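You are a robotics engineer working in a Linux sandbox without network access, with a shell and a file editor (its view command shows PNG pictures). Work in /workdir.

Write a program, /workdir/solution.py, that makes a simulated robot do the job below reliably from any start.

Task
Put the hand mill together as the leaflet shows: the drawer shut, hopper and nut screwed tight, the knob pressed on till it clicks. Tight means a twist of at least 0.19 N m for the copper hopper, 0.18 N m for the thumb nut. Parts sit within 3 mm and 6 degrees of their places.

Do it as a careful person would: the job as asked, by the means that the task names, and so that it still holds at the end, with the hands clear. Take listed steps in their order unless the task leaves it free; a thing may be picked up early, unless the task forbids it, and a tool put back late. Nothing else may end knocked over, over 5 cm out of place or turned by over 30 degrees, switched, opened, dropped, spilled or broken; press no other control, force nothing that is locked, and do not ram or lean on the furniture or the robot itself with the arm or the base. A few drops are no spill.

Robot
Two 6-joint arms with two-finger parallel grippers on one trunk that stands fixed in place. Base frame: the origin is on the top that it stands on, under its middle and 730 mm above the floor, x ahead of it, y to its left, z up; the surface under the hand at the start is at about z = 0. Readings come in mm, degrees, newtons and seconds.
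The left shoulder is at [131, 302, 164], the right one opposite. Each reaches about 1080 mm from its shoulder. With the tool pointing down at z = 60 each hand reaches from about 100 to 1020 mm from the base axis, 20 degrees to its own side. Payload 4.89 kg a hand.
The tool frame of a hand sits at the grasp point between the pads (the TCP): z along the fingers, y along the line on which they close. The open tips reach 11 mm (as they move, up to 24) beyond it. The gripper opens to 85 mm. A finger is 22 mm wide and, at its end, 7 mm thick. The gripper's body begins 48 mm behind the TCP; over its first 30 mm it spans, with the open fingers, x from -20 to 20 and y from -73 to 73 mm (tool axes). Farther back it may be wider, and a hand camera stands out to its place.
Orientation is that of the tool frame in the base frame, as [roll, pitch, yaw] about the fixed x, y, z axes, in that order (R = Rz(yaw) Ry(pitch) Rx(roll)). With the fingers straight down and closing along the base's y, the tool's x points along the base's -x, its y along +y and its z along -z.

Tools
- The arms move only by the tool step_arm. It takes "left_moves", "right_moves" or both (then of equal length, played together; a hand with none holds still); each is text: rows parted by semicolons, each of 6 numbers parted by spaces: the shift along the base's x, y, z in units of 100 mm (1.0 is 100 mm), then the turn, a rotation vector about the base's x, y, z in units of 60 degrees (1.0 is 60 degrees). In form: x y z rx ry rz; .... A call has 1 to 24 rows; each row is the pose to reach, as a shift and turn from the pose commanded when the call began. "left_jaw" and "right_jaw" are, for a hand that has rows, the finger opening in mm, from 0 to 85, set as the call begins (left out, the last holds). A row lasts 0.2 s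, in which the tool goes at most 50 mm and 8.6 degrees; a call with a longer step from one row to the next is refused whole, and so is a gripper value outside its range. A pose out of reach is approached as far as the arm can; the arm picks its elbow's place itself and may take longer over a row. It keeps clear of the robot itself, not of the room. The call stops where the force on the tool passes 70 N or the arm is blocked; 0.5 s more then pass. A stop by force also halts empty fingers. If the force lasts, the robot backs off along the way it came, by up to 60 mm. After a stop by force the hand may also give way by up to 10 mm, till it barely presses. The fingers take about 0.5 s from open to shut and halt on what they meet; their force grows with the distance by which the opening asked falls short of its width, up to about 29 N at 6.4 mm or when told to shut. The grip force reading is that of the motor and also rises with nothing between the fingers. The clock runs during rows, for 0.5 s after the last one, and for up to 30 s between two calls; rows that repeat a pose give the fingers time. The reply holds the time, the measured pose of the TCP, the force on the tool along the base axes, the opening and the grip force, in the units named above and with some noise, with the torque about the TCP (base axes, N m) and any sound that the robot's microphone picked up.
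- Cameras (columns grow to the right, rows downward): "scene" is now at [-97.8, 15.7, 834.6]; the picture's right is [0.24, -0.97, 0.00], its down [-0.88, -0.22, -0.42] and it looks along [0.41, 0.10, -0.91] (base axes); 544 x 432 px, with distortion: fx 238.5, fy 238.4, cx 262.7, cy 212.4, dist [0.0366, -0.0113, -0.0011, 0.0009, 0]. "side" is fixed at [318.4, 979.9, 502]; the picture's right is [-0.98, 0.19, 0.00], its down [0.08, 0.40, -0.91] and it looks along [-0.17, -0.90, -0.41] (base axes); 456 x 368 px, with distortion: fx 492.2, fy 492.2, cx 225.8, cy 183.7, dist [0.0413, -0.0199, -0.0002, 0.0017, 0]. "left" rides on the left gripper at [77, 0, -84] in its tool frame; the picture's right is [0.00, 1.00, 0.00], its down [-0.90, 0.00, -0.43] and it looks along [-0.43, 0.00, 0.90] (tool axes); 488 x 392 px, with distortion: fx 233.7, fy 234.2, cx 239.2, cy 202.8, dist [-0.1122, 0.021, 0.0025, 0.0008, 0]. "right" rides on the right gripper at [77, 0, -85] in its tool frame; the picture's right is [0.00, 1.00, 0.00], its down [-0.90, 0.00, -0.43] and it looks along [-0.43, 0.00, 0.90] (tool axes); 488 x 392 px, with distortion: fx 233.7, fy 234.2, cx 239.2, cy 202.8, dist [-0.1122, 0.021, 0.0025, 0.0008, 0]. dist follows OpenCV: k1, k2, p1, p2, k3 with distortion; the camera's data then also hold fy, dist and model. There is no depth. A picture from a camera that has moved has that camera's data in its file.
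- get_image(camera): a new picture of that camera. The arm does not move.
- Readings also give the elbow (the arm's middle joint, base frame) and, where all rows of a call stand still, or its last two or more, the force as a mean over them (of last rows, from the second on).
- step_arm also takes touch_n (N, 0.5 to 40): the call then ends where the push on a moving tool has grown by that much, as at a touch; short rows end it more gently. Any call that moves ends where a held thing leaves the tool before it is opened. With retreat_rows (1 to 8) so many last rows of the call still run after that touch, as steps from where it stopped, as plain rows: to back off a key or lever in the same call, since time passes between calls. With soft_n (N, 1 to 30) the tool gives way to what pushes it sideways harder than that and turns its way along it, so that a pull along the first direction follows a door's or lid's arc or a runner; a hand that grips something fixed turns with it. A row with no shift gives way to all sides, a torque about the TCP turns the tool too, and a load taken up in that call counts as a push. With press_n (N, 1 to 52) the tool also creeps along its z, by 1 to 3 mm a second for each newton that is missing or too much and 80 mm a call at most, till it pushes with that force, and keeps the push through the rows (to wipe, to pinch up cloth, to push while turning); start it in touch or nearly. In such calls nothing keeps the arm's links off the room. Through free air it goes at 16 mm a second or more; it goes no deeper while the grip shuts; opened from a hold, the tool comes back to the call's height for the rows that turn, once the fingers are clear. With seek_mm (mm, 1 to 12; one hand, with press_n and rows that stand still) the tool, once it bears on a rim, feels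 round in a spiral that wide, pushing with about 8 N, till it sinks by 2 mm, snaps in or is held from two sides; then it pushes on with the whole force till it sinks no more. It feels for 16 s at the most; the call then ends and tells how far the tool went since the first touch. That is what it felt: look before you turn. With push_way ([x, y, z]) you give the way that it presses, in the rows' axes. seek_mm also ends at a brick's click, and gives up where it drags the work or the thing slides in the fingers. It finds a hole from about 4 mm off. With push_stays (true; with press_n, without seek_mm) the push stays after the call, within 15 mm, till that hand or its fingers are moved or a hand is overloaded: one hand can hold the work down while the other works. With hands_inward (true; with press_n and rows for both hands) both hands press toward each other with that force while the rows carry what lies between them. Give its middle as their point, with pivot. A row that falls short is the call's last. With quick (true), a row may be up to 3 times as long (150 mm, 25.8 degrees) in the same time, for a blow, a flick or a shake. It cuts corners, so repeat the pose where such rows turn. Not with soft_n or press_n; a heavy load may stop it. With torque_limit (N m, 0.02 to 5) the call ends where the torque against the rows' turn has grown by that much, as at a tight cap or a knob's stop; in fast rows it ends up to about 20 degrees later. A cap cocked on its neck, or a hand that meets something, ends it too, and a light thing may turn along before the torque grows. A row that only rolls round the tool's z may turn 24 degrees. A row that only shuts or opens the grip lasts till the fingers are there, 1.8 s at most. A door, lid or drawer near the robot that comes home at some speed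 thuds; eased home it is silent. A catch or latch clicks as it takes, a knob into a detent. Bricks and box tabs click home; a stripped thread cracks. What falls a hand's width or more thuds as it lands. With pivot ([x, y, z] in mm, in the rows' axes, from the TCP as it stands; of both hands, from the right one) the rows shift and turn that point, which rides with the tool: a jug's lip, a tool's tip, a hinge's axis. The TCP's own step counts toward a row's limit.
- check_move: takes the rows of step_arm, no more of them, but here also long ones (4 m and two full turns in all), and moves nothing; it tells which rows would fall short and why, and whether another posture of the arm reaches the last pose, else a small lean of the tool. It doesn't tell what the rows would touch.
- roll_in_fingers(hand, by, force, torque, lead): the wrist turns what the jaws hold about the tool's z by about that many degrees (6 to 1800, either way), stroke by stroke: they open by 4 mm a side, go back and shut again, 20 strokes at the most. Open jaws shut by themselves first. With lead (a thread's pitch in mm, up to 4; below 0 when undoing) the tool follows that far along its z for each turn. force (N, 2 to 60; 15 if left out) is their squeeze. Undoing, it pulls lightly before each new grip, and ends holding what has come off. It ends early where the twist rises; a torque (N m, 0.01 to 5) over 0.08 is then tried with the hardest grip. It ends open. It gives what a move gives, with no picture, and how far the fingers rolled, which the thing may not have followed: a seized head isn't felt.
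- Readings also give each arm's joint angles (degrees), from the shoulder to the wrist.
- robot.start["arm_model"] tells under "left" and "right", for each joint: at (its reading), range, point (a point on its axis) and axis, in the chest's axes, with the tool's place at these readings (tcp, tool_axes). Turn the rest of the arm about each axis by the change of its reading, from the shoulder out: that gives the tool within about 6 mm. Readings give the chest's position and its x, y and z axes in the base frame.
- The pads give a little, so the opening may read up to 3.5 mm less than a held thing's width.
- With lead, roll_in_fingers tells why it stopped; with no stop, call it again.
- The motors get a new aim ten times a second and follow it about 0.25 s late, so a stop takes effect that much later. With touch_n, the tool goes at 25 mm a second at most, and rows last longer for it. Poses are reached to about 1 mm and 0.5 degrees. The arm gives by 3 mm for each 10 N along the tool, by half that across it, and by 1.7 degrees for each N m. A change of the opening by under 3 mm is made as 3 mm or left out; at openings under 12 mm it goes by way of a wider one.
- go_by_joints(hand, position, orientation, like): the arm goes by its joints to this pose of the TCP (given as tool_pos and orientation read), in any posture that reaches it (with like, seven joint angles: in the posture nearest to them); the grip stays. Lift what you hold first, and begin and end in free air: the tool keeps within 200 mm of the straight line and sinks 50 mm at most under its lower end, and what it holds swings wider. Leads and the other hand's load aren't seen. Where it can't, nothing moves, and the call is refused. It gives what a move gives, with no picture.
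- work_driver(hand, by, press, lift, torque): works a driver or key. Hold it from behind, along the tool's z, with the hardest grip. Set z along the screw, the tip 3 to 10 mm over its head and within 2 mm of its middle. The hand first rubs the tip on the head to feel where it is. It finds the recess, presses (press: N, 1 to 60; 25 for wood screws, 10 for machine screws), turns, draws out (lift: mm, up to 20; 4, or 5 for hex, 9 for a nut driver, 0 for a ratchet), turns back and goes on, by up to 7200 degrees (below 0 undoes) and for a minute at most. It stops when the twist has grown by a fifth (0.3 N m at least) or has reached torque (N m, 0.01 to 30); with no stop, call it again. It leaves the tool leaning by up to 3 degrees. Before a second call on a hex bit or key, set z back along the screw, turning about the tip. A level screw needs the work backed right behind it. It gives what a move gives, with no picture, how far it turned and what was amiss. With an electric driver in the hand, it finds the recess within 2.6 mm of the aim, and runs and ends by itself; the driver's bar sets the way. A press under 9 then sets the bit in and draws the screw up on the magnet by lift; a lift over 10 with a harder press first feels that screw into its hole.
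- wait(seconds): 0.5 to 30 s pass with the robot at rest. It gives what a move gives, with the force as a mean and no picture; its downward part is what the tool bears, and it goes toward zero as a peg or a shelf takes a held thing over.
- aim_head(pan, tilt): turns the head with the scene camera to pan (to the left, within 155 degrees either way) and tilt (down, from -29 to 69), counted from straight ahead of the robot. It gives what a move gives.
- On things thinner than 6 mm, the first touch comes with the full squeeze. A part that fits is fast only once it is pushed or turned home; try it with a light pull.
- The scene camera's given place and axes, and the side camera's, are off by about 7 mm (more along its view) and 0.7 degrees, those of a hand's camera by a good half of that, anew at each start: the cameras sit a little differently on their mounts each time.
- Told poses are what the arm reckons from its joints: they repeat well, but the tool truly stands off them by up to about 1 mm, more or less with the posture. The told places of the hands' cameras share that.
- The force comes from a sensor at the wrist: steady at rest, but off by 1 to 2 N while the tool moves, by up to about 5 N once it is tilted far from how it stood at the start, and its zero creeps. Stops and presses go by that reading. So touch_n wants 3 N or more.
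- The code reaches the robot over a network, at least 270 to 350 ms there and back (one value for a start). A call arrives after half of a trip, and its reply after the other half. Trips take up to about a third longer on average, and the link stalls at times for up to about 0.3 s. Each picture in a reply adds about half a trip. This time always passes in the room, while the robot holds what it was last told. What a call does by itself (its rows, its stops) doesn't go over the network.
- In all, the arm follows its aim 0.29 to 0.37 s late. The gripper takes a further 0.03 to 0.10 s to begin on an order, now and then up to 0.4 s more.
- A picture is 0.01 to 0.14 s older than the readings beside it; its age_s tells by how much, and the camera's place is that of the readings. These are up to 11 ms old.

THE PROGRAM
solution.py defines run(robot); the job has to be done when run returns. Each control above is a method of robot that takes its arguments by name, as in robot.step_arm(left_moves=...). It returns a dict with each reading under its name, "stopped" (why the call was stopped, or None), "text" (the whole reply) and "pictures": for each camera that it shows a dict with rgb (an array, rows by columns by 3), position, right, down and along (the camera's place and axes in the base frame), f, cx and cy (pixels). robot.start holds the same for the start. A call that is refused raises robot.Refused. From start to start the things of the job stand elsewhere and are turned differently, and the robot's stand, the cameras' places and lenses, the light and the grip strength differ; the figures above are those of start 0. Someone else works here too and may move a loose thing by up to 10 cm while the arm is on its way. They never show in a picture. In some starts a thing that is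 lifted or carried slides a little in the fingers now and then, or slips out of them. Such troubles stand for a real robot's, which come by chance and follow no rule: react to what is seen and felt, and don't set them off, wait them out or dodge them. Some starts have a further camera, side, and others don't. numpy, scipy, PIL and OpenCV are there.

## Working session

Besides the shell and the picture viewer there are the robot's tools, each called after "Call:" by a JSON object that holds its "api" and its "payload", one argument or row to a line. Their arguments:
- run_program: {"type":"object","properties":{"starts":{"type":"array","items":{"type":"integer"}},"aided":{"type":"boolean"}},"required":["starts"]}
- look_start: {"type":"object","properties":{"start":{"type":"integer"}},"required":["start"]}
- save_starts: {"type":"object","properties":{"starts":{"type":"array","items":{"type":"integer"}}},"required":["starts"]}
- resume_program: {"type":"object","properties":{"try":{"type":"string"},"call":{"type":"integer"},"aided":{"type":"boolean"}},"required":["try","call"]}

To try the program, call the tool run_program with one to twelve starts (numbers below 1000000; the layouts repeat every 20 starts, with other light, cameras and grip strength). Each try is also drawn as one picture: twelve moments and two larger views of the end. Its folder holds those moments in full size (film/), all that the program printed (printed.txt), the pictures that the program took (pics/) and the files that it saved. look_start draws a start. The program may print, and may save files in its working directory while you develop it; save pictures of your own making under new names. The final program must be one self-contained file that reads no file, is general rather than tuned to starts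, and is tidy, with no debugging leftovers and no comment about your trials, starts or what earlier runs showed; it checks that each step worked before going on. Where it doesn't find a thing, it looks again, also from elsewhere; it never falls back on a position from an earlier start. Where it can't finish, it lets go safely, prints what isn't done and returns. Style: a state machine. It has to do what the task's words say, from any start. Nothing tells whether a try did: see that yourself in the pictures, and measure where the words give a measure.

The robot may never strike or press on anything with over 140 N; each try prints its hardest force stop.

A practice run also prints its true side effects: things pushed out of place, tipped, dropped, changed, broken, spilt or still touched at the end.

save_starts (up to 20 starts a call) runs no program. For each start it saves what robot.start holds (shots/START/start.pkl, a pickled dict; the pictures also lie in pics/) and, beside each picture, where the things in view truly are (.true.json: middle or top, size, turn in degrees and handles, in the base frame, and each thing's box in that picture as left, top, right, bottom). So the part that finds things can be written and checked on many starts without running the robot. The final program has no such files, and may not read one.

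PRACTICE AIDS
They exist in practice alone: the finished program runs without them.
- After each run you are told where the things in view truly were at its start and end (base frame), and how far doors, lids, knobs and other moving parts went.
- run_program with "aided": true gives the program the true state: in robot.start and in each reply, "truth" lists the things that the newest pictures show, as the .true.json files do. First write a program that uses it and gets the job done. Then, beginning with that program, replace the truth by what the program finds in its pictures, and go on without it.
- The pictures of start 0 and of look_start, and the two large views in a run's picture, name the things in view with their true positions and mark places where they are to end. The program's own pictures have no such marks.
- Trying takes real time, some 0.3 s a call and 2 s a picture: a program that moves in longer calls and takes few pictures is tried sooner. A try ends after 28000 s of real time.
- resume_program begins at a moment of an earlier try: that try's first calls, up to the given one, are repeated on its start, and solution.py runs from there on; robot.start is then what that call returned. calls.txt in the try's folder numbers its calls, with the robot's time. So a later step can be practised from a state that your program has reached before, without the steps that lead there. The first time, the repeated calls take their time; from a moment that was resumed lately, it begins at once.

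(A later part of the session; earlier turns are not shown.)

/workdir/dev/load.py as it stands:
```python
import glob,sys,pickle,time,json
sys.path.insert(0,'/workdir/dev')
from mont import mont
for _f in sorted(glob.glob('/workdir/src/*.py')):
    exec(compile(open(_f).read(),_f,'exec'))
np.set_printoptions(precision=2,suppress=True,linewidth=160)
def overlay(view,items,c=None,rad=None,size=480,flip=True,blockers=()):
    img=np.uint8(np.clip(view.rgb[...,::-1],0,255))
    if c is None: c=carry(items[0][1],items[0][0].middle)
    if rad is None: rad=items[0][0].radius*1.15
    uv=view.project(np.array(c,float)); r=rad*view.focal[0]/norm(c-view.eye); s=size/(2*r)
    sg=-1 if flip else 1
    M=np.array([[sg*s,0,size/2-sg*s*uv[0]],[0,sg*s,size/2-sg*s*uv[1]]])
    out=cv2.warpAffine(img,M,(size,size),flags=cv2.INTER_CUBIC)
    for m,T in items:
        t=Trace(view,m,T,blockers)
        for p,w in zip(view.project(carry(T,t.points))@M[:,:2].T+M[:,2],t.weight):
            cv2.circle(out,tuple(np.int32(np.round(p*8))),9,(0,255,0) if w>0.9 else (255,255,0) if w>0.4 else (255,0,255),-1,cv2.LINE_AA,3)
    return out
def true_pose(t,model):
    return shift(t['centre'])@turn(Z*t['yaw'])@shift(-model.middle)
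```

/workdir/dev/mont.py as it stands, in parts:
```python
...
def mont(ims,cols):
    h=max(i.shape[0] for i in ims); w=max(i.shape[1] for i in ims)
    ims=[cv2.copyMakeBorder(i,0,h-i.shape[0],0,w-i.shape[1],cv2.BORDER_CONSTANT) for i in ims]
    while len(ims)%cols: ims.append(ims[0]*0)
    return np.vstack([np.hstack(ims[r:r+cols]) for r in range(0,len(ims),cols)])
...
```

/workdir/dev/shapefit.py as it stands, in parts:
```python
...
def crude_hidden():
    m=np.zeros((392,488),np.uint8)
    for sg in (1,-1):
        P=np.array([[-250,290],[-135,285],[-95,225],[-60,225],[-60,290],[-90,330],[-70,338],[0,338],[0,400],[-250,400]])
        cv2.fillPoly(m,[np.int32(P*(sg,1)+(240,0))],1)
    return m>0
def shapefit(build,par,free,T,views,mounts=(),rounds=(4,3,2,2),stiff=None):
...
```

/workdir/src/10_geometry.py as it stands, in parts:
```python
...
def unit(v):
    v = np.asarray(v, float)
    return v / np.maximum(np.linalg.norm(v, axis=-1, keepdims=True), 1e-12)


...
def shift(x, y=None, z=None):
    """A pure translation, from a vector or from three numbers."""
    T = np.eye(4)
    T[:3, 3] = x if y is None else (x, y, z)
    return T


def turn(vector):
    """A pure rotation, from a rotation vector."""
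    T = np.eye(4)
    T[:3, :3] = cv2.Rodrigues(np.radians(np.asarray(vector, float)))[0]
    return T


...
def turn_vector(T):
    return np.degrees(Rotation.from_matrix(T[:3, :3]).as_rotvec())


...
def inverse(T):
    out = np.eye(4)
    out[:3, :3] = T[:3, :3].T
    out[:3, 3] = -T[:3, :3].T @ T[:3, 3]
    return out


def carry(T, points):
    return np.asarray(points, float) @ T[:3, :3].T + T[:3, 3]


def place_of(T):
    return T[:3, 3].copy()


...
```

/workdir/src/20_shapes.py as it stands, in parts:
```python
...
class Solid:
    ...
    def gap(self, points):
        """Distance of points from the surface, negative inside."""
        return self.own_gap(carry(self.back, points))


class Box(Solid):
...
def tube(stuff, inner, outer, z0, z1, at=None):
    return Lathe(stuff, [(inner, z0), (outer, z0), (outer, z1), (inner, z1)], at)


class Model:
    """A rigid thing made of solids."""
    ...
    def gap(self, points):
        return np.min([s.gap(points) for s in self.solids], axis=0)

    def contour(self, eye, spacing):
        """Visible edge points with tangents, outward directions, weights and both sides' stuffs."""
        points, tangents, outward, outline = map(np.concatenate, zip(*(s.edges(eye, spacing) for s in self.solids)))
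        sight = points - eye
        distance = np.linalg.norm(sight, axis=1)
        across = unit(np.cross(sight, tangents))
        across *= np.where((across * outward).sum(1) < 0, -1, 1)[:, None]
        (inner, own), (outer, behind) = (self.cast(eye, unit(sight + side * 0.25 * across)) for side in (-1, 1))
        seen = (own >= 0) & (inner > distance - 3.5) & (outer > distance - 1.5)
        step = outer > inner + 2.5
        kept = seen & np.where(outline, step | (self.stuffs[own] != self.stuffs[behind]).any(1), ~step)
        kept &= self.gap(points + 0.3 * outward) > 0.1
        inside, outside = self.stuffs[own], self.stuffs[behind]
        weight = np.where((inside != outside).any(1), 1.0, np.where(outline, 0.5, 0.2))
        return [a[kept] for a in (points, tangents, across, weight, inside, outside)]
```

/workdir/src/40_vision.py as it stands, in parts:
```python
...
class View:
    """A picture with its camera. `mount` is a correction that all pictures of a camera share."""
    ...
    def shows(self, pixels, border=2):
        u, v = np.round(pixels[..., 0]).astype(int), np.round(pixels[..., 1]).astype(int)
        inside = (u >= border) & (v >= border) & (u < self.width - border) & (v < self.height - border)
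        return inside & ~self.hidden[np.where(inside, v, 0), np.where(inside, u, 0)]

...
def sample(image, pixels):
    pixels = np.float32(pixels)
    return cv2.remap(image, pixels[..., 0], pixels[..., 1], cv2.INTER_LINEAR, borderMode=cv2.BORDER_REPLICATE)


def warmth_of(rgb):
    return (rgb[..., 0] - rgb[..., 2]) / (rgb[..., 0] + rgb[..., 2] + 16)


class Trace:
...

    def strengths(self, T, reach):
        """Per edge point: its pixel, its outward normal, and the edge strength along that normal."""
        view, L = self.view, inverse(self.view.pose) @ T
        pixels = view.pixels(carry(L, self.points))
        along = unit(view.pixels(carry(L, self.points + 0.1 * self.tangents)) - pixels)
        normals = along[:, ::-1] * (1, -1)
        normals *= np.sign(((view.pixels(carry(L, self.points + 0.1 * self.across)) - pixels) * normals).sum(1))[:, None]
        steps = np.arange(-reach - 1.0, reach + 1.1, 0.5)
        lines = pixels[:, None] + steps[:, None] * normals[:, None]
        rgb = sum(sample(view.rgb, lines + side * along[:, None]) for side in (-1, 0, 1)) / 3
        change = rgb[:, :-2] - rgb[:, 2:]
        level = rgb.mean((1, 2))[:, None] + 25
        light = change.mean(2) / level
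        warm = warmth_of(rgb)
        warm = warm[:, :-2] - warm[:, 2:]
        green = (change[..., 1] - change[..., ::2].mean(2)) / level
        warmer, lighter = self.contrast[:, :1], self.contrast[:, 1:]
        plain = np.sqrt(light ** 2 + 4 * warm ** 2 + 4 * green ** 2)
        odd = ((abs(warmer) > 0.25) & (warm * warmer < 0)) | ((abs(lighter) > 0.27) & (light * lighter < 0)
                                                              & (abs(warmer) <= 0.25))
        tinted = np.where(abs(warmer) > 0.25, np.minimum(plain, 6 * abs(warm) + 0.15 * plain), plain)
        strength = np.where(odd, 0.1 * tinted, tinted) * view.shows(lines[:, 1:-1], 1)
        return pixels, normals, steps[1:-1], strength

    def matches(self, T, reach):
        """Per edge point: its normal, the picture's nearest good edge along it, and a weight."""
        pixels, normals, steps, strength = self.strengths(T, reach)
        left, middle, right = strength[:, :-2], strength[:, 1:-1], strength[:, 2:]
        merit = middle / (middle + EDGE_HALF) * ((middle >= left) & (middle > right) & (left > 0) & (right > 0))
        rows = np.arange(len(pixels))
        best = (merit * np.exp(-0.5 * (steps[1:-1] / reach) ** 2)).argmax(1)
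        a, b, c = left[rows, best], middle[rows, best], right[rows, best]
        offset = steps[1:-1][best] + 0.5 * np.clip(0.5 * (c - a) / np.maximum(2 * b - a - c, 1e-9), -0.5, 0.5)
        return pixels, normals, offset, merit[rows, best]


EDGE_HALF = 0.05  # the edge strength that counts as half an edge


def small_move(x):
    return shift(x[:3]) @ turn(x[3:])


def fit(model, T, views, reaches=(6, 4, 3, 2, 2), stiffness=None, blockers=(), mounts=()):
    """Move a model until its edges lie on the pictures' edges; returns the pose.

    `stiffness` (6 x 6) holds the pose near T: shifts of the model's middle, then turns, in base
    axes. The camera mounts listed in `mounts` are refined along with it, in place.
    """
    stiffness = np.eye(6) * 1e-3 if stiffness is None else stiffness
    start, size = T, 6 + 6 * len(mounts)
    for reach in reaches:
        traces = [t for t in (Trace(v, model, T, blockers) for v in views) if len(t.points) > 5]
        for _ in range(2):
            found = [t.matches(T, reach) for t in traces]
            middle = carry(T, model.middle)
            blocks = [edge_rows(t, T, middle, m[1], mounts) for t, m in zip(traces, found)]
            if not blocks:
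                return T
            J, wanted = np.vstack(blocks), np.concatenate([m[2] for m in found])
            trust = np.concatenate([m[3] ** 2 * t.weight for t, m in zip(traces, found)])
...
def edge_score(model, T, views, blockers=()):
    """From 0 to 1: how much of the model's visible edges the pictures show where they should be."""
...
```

View /workdir/pics/a.png

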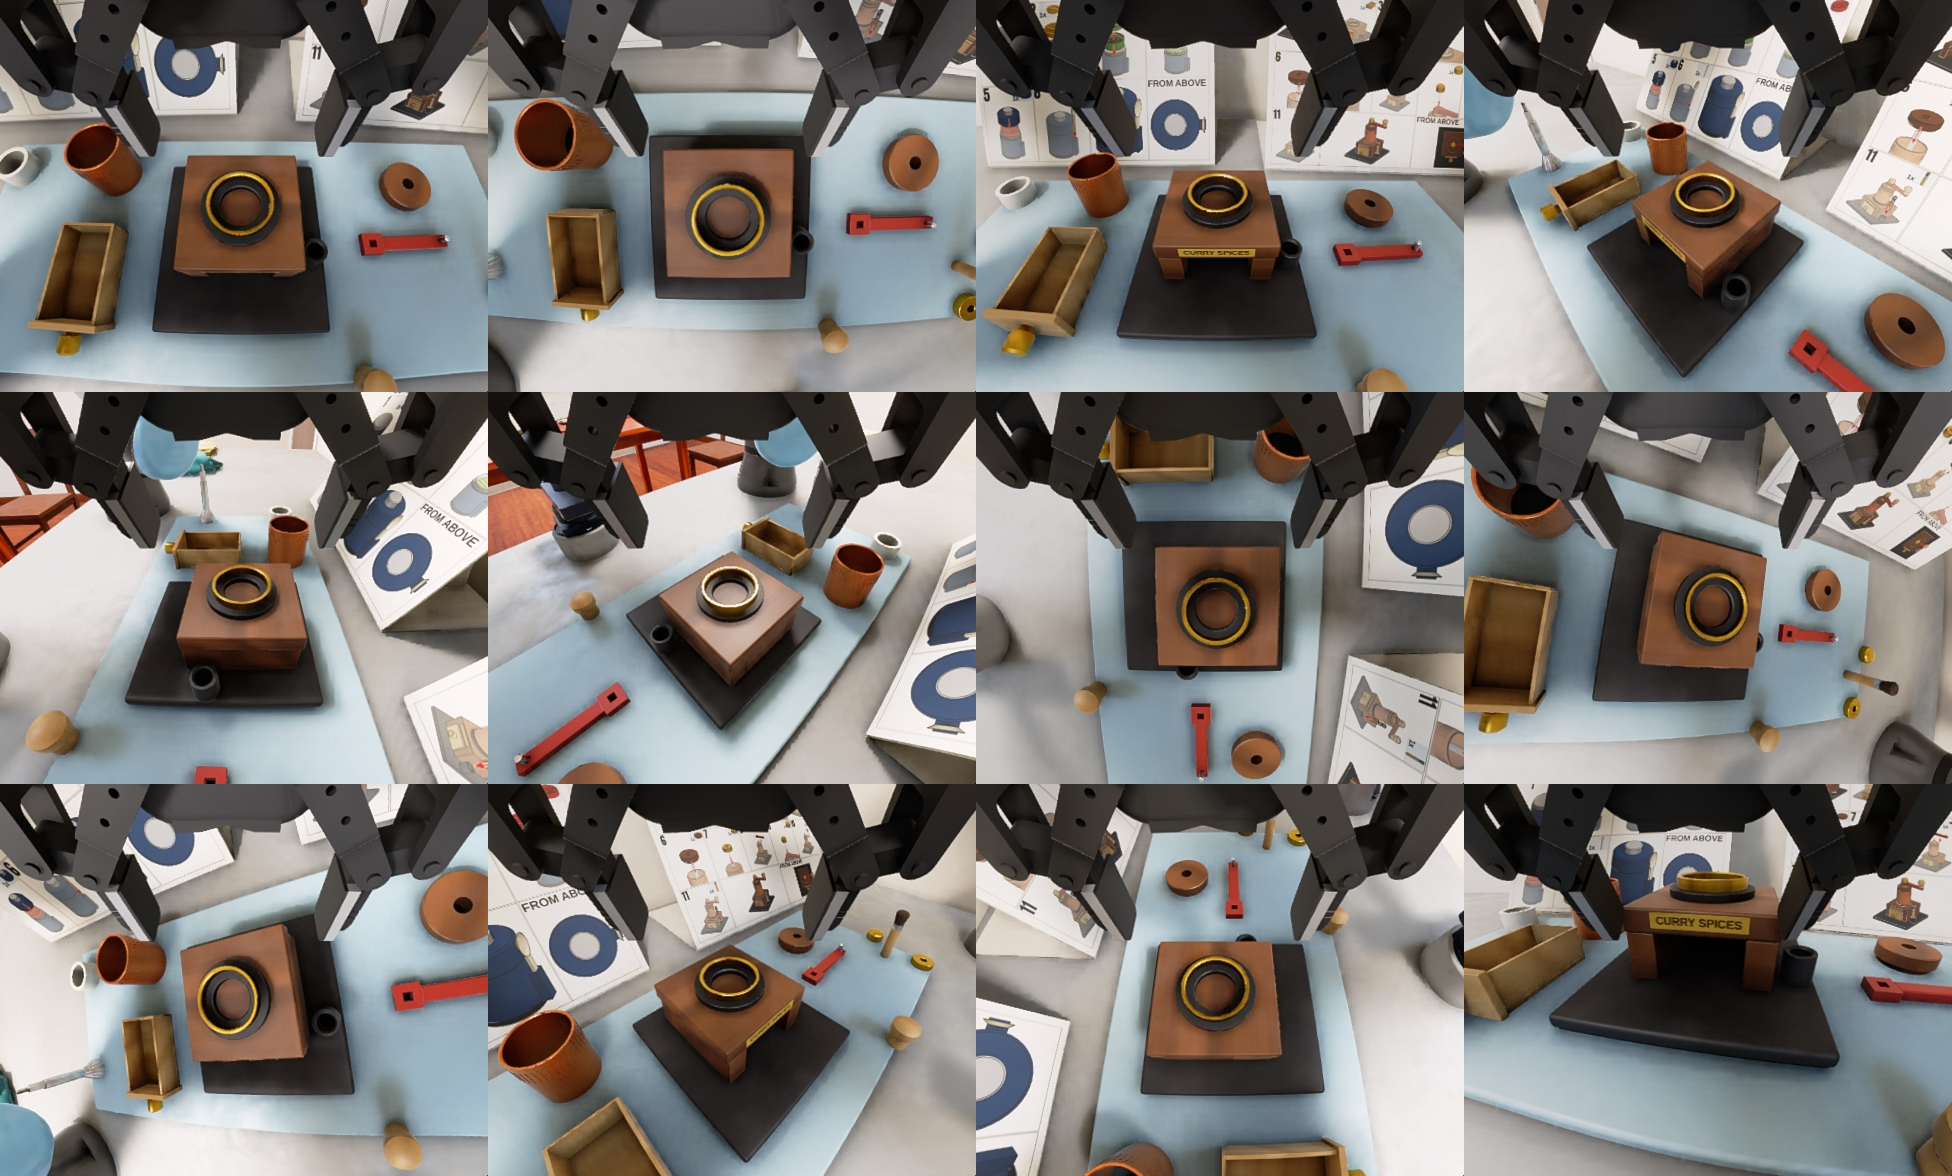

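View /workdir/pics/b.png

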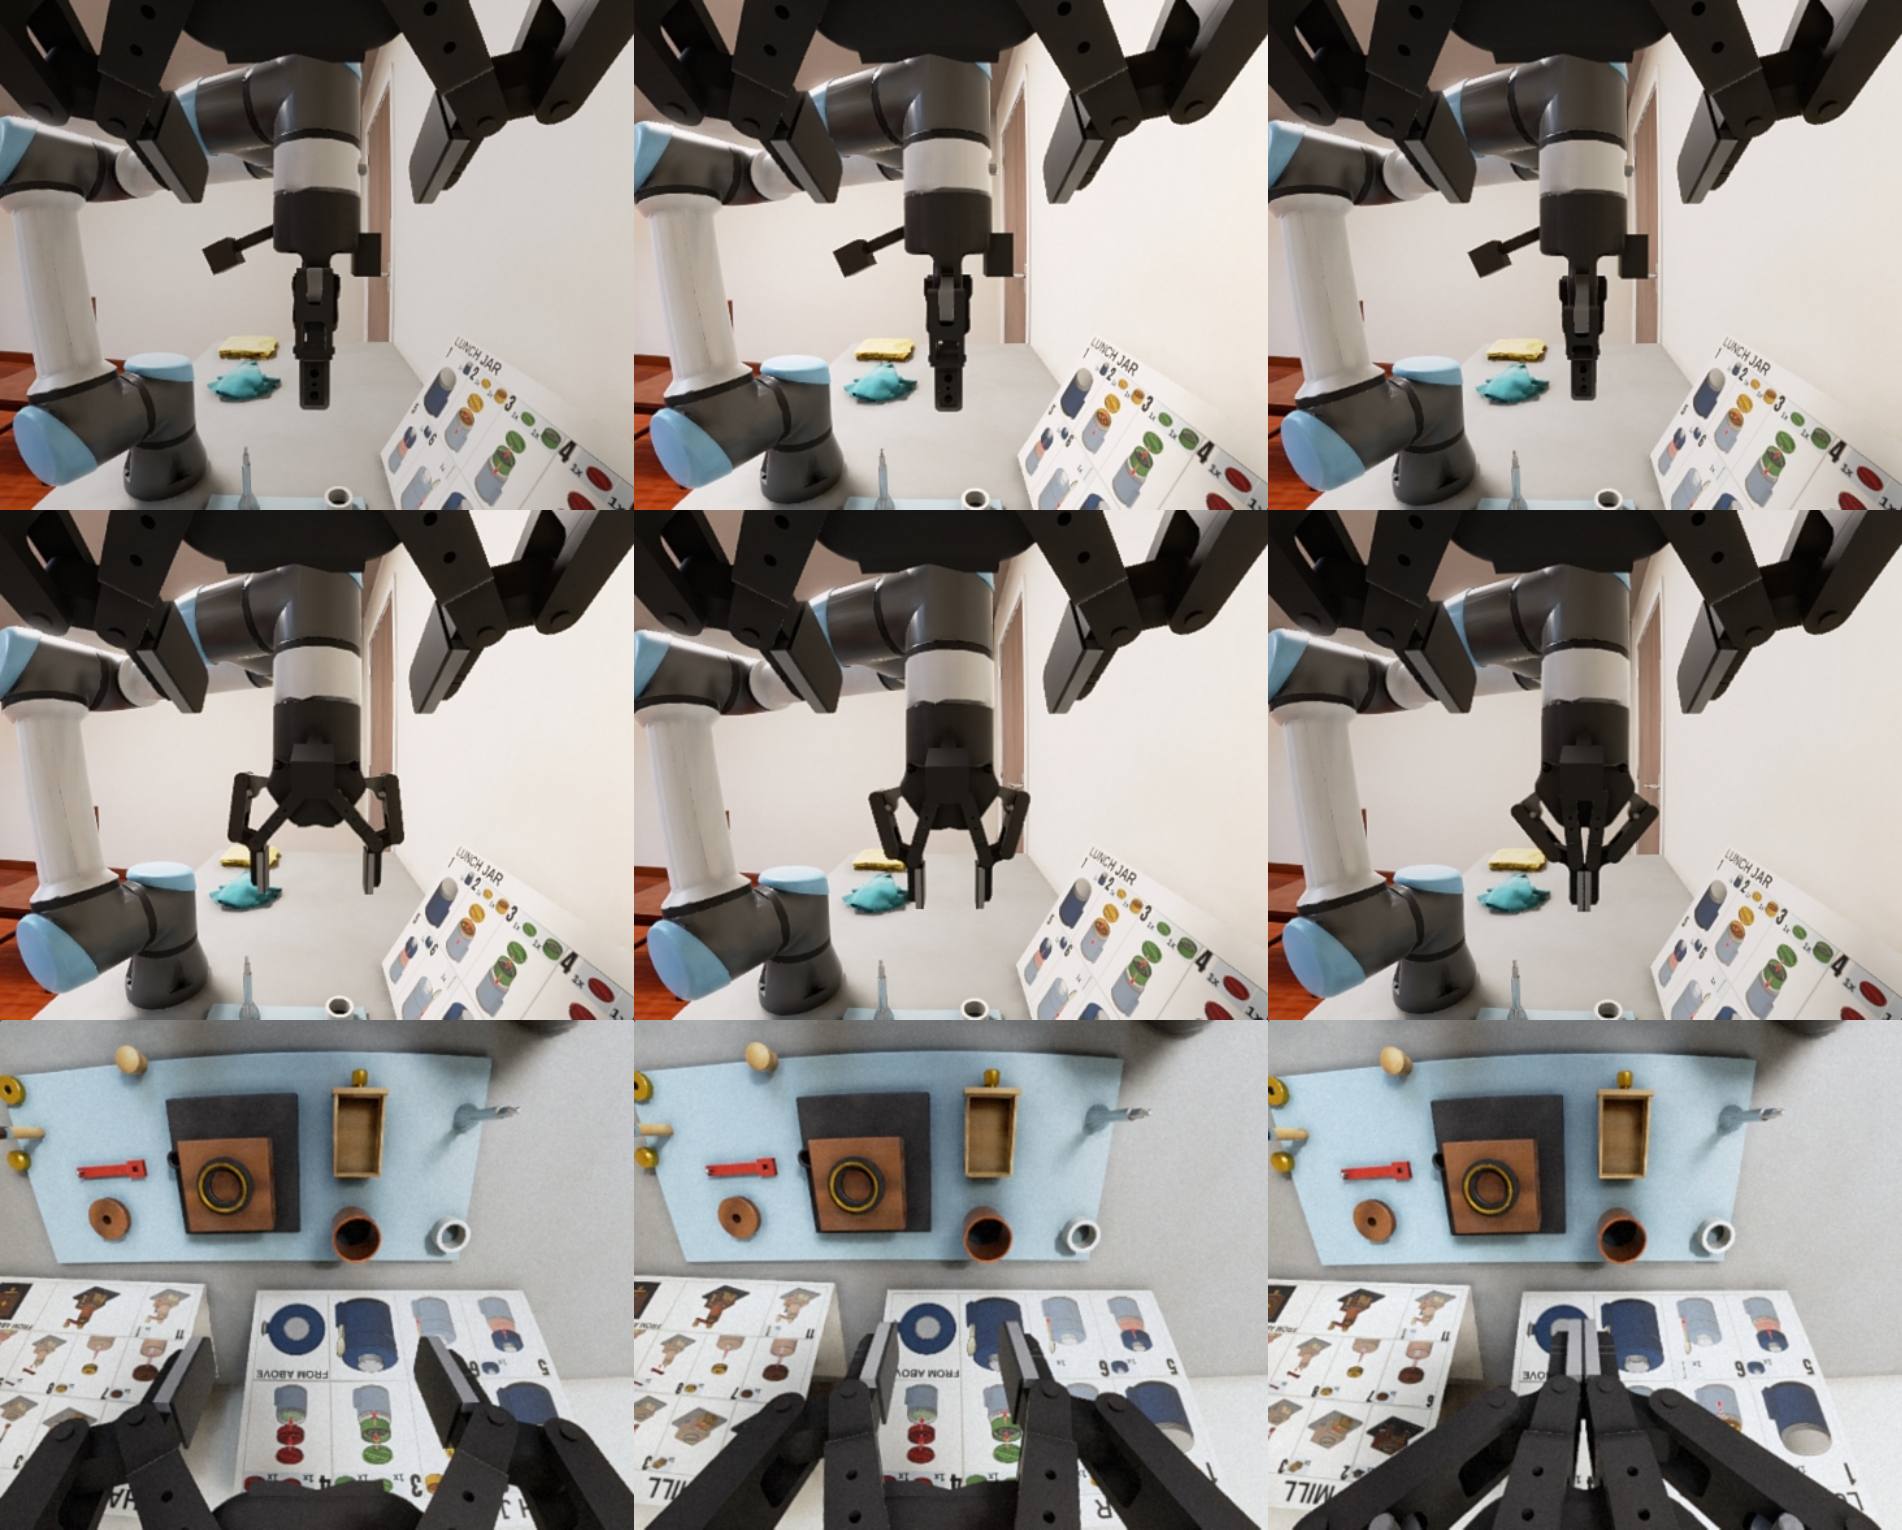

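```bash
cd /workdir/dev; python3 - <<'E'
import re
s=open('../src/20_shapes.py').read()
s=s.replace("""        kept = seen & np.where(outline, step | (self.stuffs[own] != self.stuffs[behind]).any(1), ~step)
        kept &= self.gap(points + 0.3 * outward) > 0.1
        inside, outside = self.stuffs[own], self.stuffs[behind]
        weight = np.where((inside != outside).any(1), 1.0, np.where(outline, 0.5, 0.2))
""","""        inside, outside = self.stuffs[own], self.stuffs[behind]
        unlike = (inside != outside).any(1)
        kept = seen & np.where(outline, step | unlike, ~step & (unlike | (self.gap(points + 0.3 * outward) > 0.1)))
        weight = np.where(unlike, 1.0, np.where(outline, 0.5, 0.2))
""")
open('../src/20_shapes.py','w').write(s)
E
cat > t1.py <<'E'
from shapefit import *
S=pickle.load(open('/workdir/runs/004_start9/shots.pkl','rb'))
S3=pickle.load(open('/workdir/runs/003_start9/shots.pkl','rb'))
mounts={'left':np.eye(4),'right':np.eye(4)}
H=crude_hidden()
def build(px0,px1,py0,py1,pz,bx,by0,by1,bz,bz0,wx,wi,wy0,wy1,r0,r1,r2,r3,z1,z2,sx,sy,sr,si,sz):
    return Model(Box(BLACK,(px0,px1),(py0,py1),(0,pz)),Box(WALNUT,(-bx,bx),(by0,by1),(bz0,bz)),Box(WALNUT,(-wx,-wi),(wy0,wy1),(pz,bz0)),Box(WALNUT,(wi,wx),(wy0,wy1),(pz,bz0)),Box(WALNUT,(-wi,wi),(wy1-5,wy1),(pz,bz0)),
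       tube(BLACK,r0,r1,bz,z1),tube(BRASS,r3,r2,z1,z2),tube(BLACK,si,sr,pz,sz,shift(sx,sy,0)))
par=dict(px0=-75,px1=85,py0=-100,py1=70,pz=8,bx=50,by0=-50,by1=50,bz=60,bz0=42,wx=47,wi=30,wy0=-47,wy1=47,r0=17,r1=32,r2=26,r3=23,z1=66,z2=76,sx=66,sy=-25,sr=11,si=7,sz=30)
V=[View(s,mounts[s['cam']],H) for s in S if s['tag']=='stand']
V=V[:11]+V[12:23]
m=build(**par)
T=shift(315,55,12)@turn(-90*Z)
st=np.diag([1e-3,1e-3,1e5,1e5,1e5,1e5])
t=time.time()
T=fit(m,T,V,(12,8,6,4),mounts=list(mounts.values()),stiffness=st); print(time.time()-t)
for k in range(2):
  par,T,m=shapefit(build,par,list(par),T,V[:11],mounts=[mounts['right']],rounds=(5,3,2,2),stiff=st)
  fit(m,T,V[11:],(6,4,3,2),mounts=[mounts['left']],stiffness=np.eye(6)*1e5)
  for k,v in mounts.items(): print(k,place_of(v),turn_vector(v))
pickle.dump((mounts,par,T),open('m9.pkl','wb'))
cv2.imwrite('/workdir/pics/a.png',mont([overlay(v,[(m,T)],size=640) for v in V[1:7]],3))
E
time python3 t1.py
```

```text
1.0755650997161865
{'px0': -75.32, 'px1': 83.62, 'py0': -98.92, 'py1': 68.81, 'pz': 10.27, 'bx': 49.3, 'by0': -50.22, 'by1': 51.88, 'bz': 60.92, 'bz0': 41.08, 'wx': 47.48, 'wi': 29.63, 'wy0': -47.23, 'wy1': 49.64, 'r0': 16.96, 'r1': 31.22, 'r2': 26.32, 'r3': 22.35, 'z1': 68.98, 'z2': 75.95, 'sx': 65.8, 'sy': -25.97, 'sr': 10.96, 'si': 6.87, 'sz': 30.13} score 0.53 [314.21  51.72  12.  ] [  0.   0. -90.]
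left [ 3.17 -3.17 -4.52] [-0.64 -0.89 -0.41]
right [-5.44  2.54 -2.69] [-0.13 -0.15 -0.08]
{'px0': -78.55, 'px1': 83.01, 'py0': -98.04, 'py1': 68.22, 'pz': 11.54, 'bx': 49.12, 'by0': -50.04, 'by1': 51.58, 'bz': 61.32, 'bz0': 46.05, 'wx': 47.48, 'wi': 28.88, 'wy0': -49.53, 'wy1': 49.61, 'r0': 17.38, 'r1': 31.07, 'r2': 26.23, 'r3': 22.23, 'z1': 69.16, 'z2': 75.9, 'sx': 65.19, 'sy': -27.23, 'sr': 11.08, 'si': 7.88, 'sz': 30.29} score 0.60 [314.24  51.67  12.  ] [  0.   0. -90.]
left [ 1.43 -2.9  -5.29] [-0.63 -0.49  0.04]
right [-5.46  2.6  -2.03] [-0.12 -0.15 -0.07]
real	0m36.055s
user	0m37.892s
sys	0m0.247s
```

View /workdir/pics/a.png

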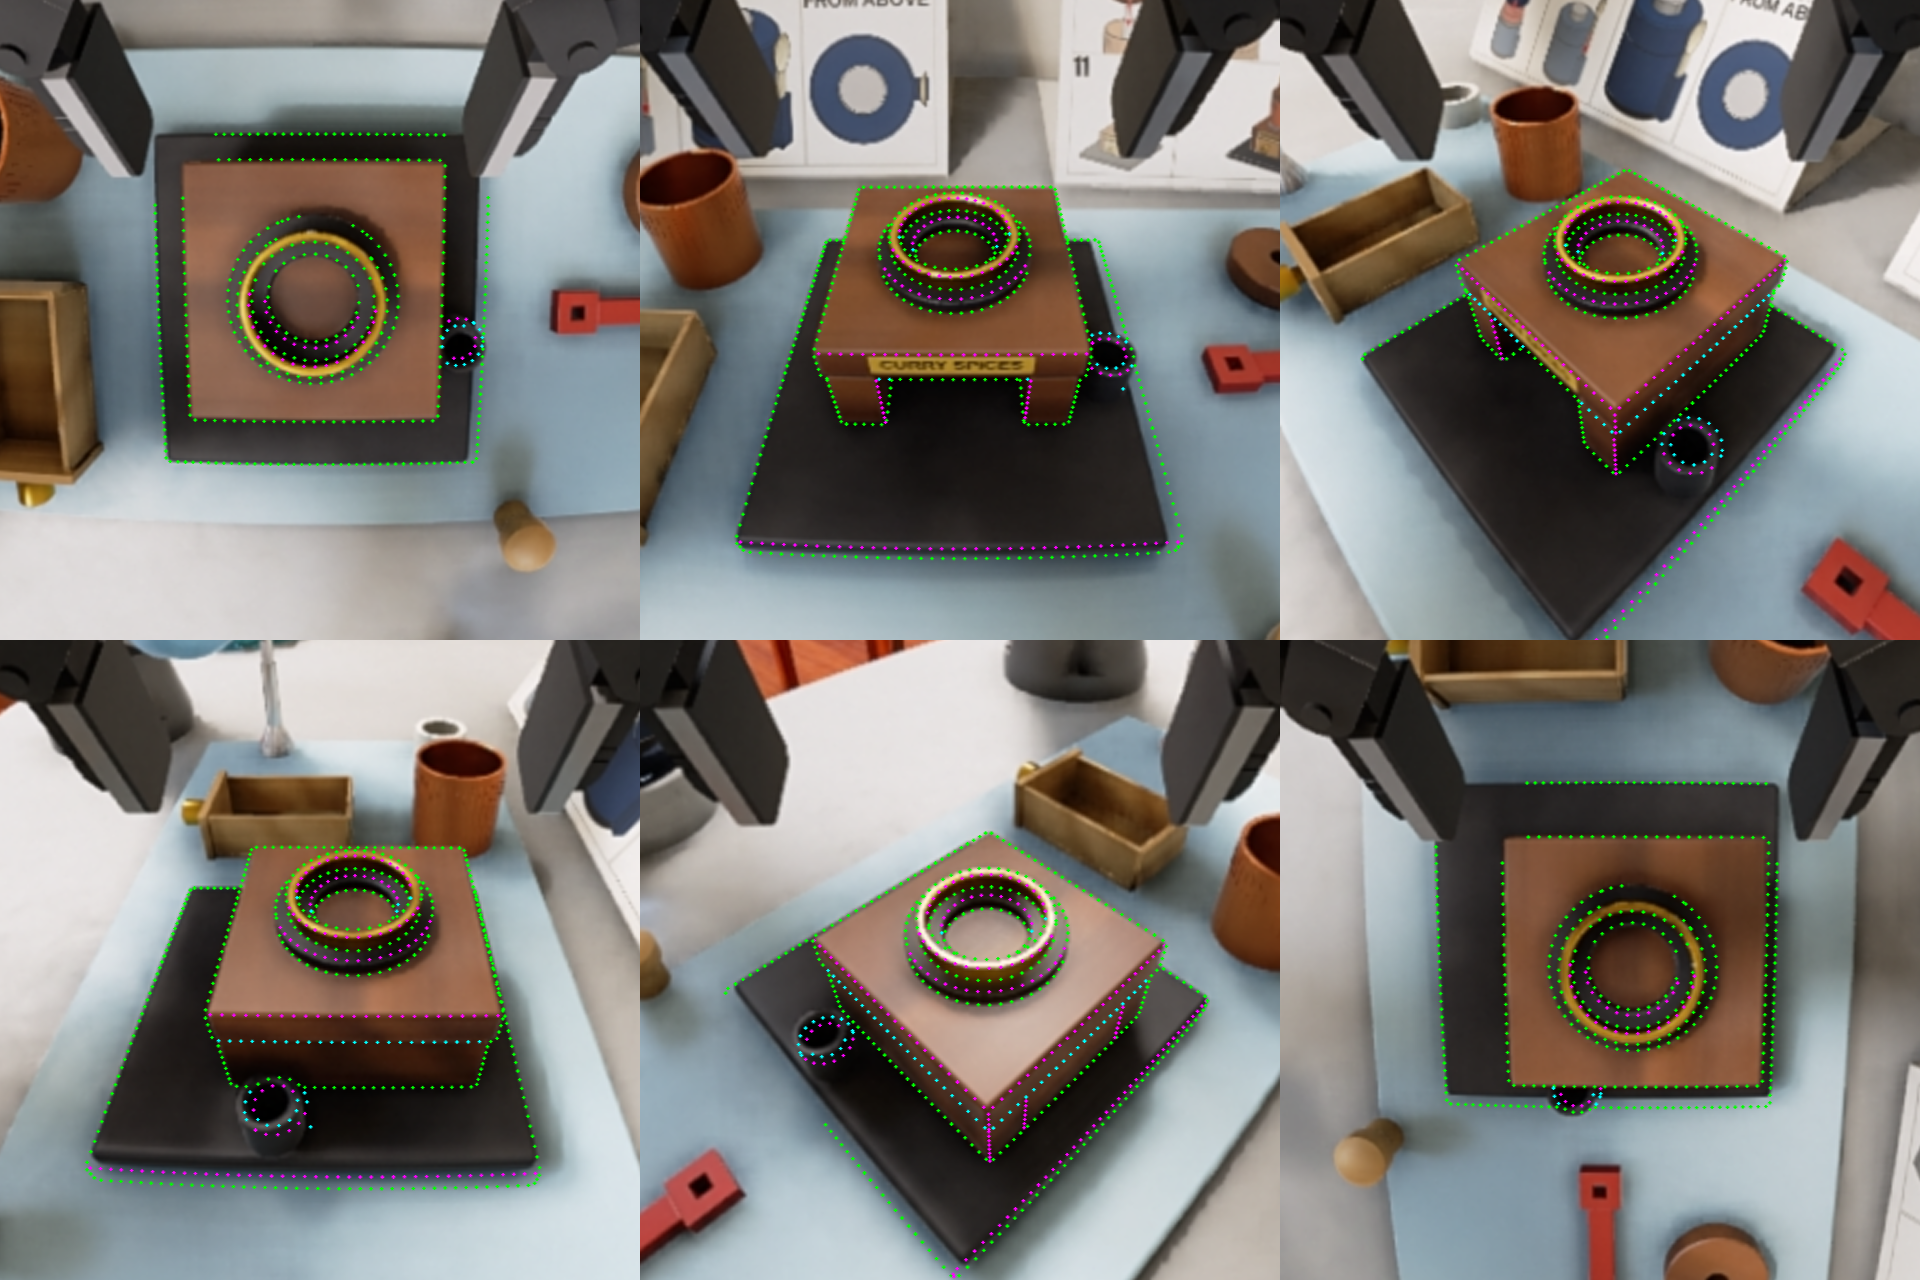

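```bash
cd /workdir/dev; cat > t1b.py <<'E'
exec(open('t1.py').read().split("m=build(**par)")[0])
mo,par,T=pickle.load(open('m9.pkl','rb'))
for k in mounts: mounts[k][:]=mo[k]
par.update(px0=-79,px1=79,sx=62,sy=-28,sz=32)
st=np.diag([1e-3,1e-3,1e5,1e5,1e5,1e-3])
V3=[View(s,mounts[s['cam']],H) for s in S3 if s['tag']=='hand mill stand']
low=View(S[11],mounts['right'],H)
par,T,m=shapefit(build,par,list(par),T,V[:11]+V3[:4],mounts=[mounts['right']],rounds=(4,3,3,2,2,2),stiff=st)
T2=fit(m,T,V[11:]+V3[4:],(8,6,4,3,3,2,2),mounts=[mounts['left']],stiffness=st)
print(place_of(T2),edge_score(m,T2,V[11:]))
for k,v in mounts.items(): print(k,place_of(v),turn_vector(v))
for v in V:
    print(place_of(fit(m,T,[v],(4,3,2),stiffness=np.diag([1e-3]*3+[1e5]*3))),end=' ')
pickle.dump((mounts,par,T),open('m9.pkl','wb'))
cv2.imwrite('/workdir/pics/a.png',mont([overlay(v,[(m,T)],c,r,size=500) for v,c,r in [(low,[315,50,70],50),(low,[280,20,40],60),(V3[0],[315,50,80],40),(V3[1],[315,50,80],40),(V3[3],[287,-12,40],25),(V[4],[287,-12,40],25)]],3))
E
time python3 t1b.py
```

```text
{'px0': -78.96, 'px1': 78.28, 'py0': -98.68, 'py1': 68.64, 'pz': 11.57, 'bx': 49.38, 'by0': -50.17, 'by1': 51.39, 'bz': 61.61, 'bz0': 45.94, 'wx': 47.93, 'wi': 28.95, 'wy0': -49.98, 'wy1': 49.92, 'r0': 17.38, 'r1': 31.23, 'r2': 26.35, 'r3': 22.54, 'z1': 68.88, 'z2': 75.84, 'sx': 63.58, 'sy': -30.21, 'sr': 9.68, 'si': 9.54, 'sz': 31.58} score 0.63 [314.19  51.68  12.  ] [  0.   0. -90.]
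[314.43  49.85  12.  ] 0.5924362857446958
left [-1.1  -2.25 -5.46] [-0.52 -0.1   0.01]
right [-5.89  2.93 -3.61] [-0.08 -0.06 -0.03]
[313.88  51.66  13.04] [314.56  51.33  12.83] [314.67  51.89  11.86] [314.72  52.33  11.47] [314.37  52.16  12.17] [313.45  51.58  11.98] [314.38  51.69  12.82] [314.25  51.61  12.48] [314.18  51.53  12.13] [314.4   51.38  10.85] [314.32  51.81  12.68] [313.96  49.84  12.99] [314.83  49.86  12.79] [315.24  49.66  12.23] [314.89  49.12  11.04] [314.32  47.83  10.69] [313.24  49.59  10.93] [314.48  49.59  13.41] [314.39  50.36  11.6 ] [314.27  50.27  11.56] [314.8   50.47  11.6 ] [314.64  49.45  12.81] 
real	0m35.510s
user	0m36.296s
sys	0m0.191s
```

View /workdir/pics/a.png

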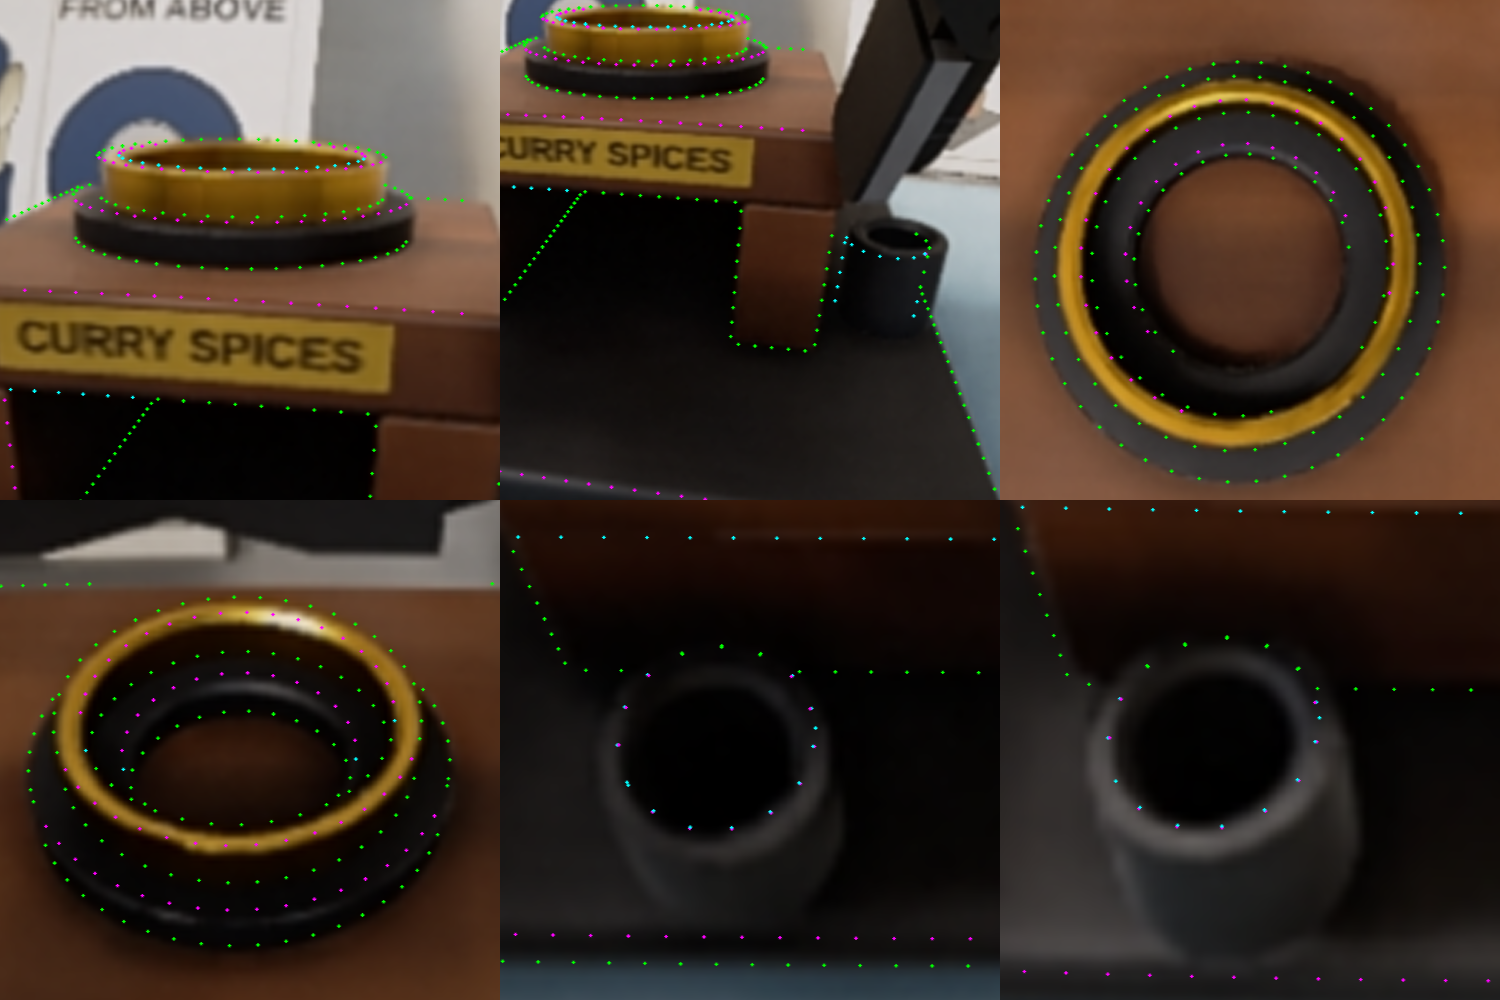

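```bash
cd /workdir/dev; python3 - <<'E'
s=open('../src/40_vision.py').read()
a=s.index("    def strengths(self, T, reach):"); b=s.index("EDGE_HALF = 0.05")
s=s[:a]+'''    def matches(self, T, reach):
        """Per edge point: pixel, outward normal, offset of the picture's edge along it, and its merit."""
        view, L = self.view, inverse(self.view.pose) @ T
        pixels = view.pixels(carry(L, self.points))
        along = unit(view.pixels(carry(L, self.points + 0.1 * self.tangents)) - pixels)
        outward = view.pixels(carry(L, self.points + 0.1 * self.across)) - pixels
        normals = along[:, ::-1] * (1, -1)
        normals *= np.where((outward * normals).sum(1) < 0, -1, 1)[:, None]
        steps = np.arange(-reach - 1.5, reach + 1.6, 0.5)
        lines = pixels[:, None] + steps[:, None] * normals[:, None]
        rgb = sum(sample(view.rgb, lines + side * along[:, None]) for side in (-1, 0, 1)) / 3

        change = rgb[:, :-2] - rgb[:, 2:]
        slope = np.sqrt(change.mean(2) ** 2 + (change[..., 0] - change[..., 2]) ** 2
                        + 4 * (change[..., 1] - change[..., ::2].mean(2)) ** 2)
        left, middle, right = slope[:, 1:-3], slope[:, 2:-2], slope[:, 3:-1]
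        inner, outer, steps = rgb[:, :-6], rgb[:, 6:], steps[3:-3]
        strength = middle / ((inner + outer).mean(2) / 2 + 25)
        merit = strength / (strength + EDGE_HALF) * ((middle >= left) & (middle > right))
        merit *= self.agreement(inner, outer) * (view.shows(lines[:, :-6], 1) & view.shows(lines[:, 6:], 1))

        rows = np.arange(len(pixels))
        best = (merit * np.exp(-0.5 * (steps / reach) ** 2)).argmax(1)
        a, b, c = left[rows, best], middle[rows, best], right[rows, best]
        offset = steps[best] + 0.5 * np.clip(0.5 * (c - a) / np.maximum(2 * b - a - c, 1e-9), -0.5, 0.5)
        return pixels, normals, offset, merit[rows, best]

    def agreement(self, inner, outer):
        """How well the colours on the two sides of an edge suit the materials expected there."""
        warmer, lighter = self.contrast[:, :1], self.contrast[:, 1:]
        by_warmth = np.clip((warmth_of(inner) - warmth_of(outer)) * np.sign(warmer) / 0.1, 0.1, 1)
        by_light = np.where((inner - outer).sum(2) * lighter > 0, 1, 0.3)
        return np.where(abs(warmer) > 0.25, by_warmth, np.where(abs(lighter) > 0.27, by_light, 1))


'''+s[b:]
open('../src/40_vision.py','w').write(s)
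E
cat > t1b.py <<'E'
exec(open('t1.py').read().split("m=build(**par)")[0])
mo,par,T=pickle.load(open('m9.pkl','rb'))
for k in mounts: mounts[k][:]=mo[k]
par.update(sx=65,sy=-30,sz=32,sr=10.5,si=7.5)
st=np.diag([1e-3,1e-3,1e5,1e5,1e5,1e-3])
V3=[View(s,mounts[s['cam']],H) for s in S3 if s['tag']=='hand mill stand']
g=float(sys.argv[1])
for v in V+V3: v.rgb=np.float32(255*(v.rgb/255)**g)
par,T,m=shapefit(build,par,list(par),T,V[:11]+V3[:4],mounts=[mounts['right']],rounds=(3,2,2,2),stiff=st)
shapefit(build,par,['r0','r1','r2','r3','bx','px0','px1'],T,V[:11],rounds=(2,2),stiff=st)
shapefit(build,par,['r0','r1','r2','r3','bx','px0','px1'],T,V3[:4],rounds=(2,2),stiff=st)
T2=fit(m,T,V[11:]+V3[4:],(8,6,4,3,3,2,2),mounts=[mounts['left']],stiffness=st)
print(place_of(T2),edge_score(m,T2,V[11:]))
for k,v in mounts.items(): print(k,place_of(v),turn_vector(v))
for v in V:
    print(place_of(fit(m,T,[v],(4,3,2),stiffness=np.diag([1e-3]*3+[1e5]*3))),end=' ')
pickle.dump((mounts,par,T),open('m9_%s.pkl'%sys.argv[1],'wb'))
E
export OMP_NUM_THREADS=1 OPENBLAS_NUM_THREADS=1; python3 t1b.py 1 > o1 & python3 t1b.py 1.6 > o2; wait; cat o1; echo; cat o2
```

```text
{'px0': -79.05, 'px1': 78.52, 'py0': -98.82, 'py1': 68.96, 'pz': 11.86, 'bx': 49.41, 'by0': -49.57, 'by1': 51.27, 'bz': 61.66, 'bz0': 46.28, 'wx': 47.66, 'wi': 29.38, 'wy0': -49.72, 'wy1': 49.81, 'r0': 16.57, 'r1': 31.78, 'r2': 25.95, 'r3': 23.06, 'z1': 68.08, 'z2': 75.09, 'sx': 66.02, 'sy': -30.01, 'sr': 11.37, 'si': 7.76, 'sz': 32.88} score 0.65 [314.18  51.76  12.  ] [  0.     0.   -90.01]
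{'r0': 16.59, 'r1': 31.81, 'r2': 25.92, 'r3': 23.05, 'bx': 49.41, 'px0': -79.22, 'px1': 78.54} score 0.65 [314.16  51.74  12.  ] [  0.     0.   -89.99]
{'r0': 16.44, 'r1': 31.74, 'r2': 25.99, 'r3': 23.07, 'bx': 49.42, 'px0': -78.78, 'px1': 78.5} score 0.64 [314.2   51.77  12.  ] [  0.     0.   -90.03]
[314.39  49.98  12.  ] 0.6211465984643507
left [-1.   -1.87 -5.79] [-0.42 -0.11  0.02]
right [-5.93  3.31 -4.19] [-0.01 -0.05 -0.02]
[313.79  51.7   12.49] [314.39  51.45  12.46] [314.65  51.94  11.95] [314.54  52.15  11.78] [314.28  52.02  12.15] [313.5   51.58  11.93] [314.22  51.77  12.36] [314.2   51.73  12.2 ] [314.1   51.6   11.92] [314.31  51.66  11.18] [314.18  51.93  12.11] [313.87  49.98  12.43] [314.59  50.    12.32] [315.33  49.85  11.78] [315.15  49.32  10.92] [314.39  48.71  11.14] [313.73  49.82  11.26] [314.45  49.85  12.8 ] [314.33  50.42  11.84] [314.31  50.    12.14] [314.84  50.45  11.68] [314.51  49.57  12.56] 
{'px0': -79.02, 'px1': 78.8, 'py0': -98.78, 'py1': 69.29, 'pz': 12.11, 'bx': 49.39, 'by0': -48.59, 'by1': 51.37, 'bz': 61.55, 'bz0': 47.03, 'wx': 47.17, 'wi': 29.91, 'wy0': -49.3, 'wy1': 49.56, 'r0': 16.28, 'r1': 32.36, 'r2': 25.17, 'r3': 23.73, 'z1': 67.54, 'z2': 74.36, 'sx': 65.72, 'sy': -29.89, 'sr': 10.44, 'si': 8.4, 'sz': 31.9} score 0.60 [313.95  51.83  12.  ] [  0.     0.   -89.92]
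{'r0': 16.49, 'r1': 31.94, 'r2': 25.83, 'r3': 23.28, 'bx': 49.4, 'px0': -79.2, 'px1': 78.63} score 0.66 [314.    51.78  12.  ] [  0.     0.   -89.91]
{'r0': 16.43, 'r1': 32.12, 'r2': 25.0, 'r3': 23.33, 'bx': 49.34, 'px0': -78.77, 'px1': 78.63} score 0.54 [313.95  51.82  12.  ] [  0.     0.   -89.91]
[314.21  50.04  12.  ] 0.5860293184194056
left [-0.79 -2.43 -5.71] [-0.53 -0.14 -0.05]
right [-5.93  3.4  -4.  ] [ 0.03 -0.03 -0.13]
[313.69  51.79  12.37] [314.18  51.56  12.  ] [314.64  51.99  11.86] [313.99  52.16  11.97] [314.03  52.34  11.95] [313.62  51.6   11.51] [313.97  51.74  11.9 ] [313.87  51.97  12.25] [313.9   51.71  11.84] [313.9   51.91  11.51] [313.8   52.06  12.3 ] [313.82  50.09  12.39] [314.29  50.1   11.88] [315.31  49.92  11.79] [314.43  49.65  11.56] [314.22  48.72  11.09] [313.8   50.11  11.78] [314.31  49.93  12.57] [314.08  50.69  12.23] [314.22  49.92  12.34] [314.27  50.36  12.14] [314.17  49.64  12.65] 
```

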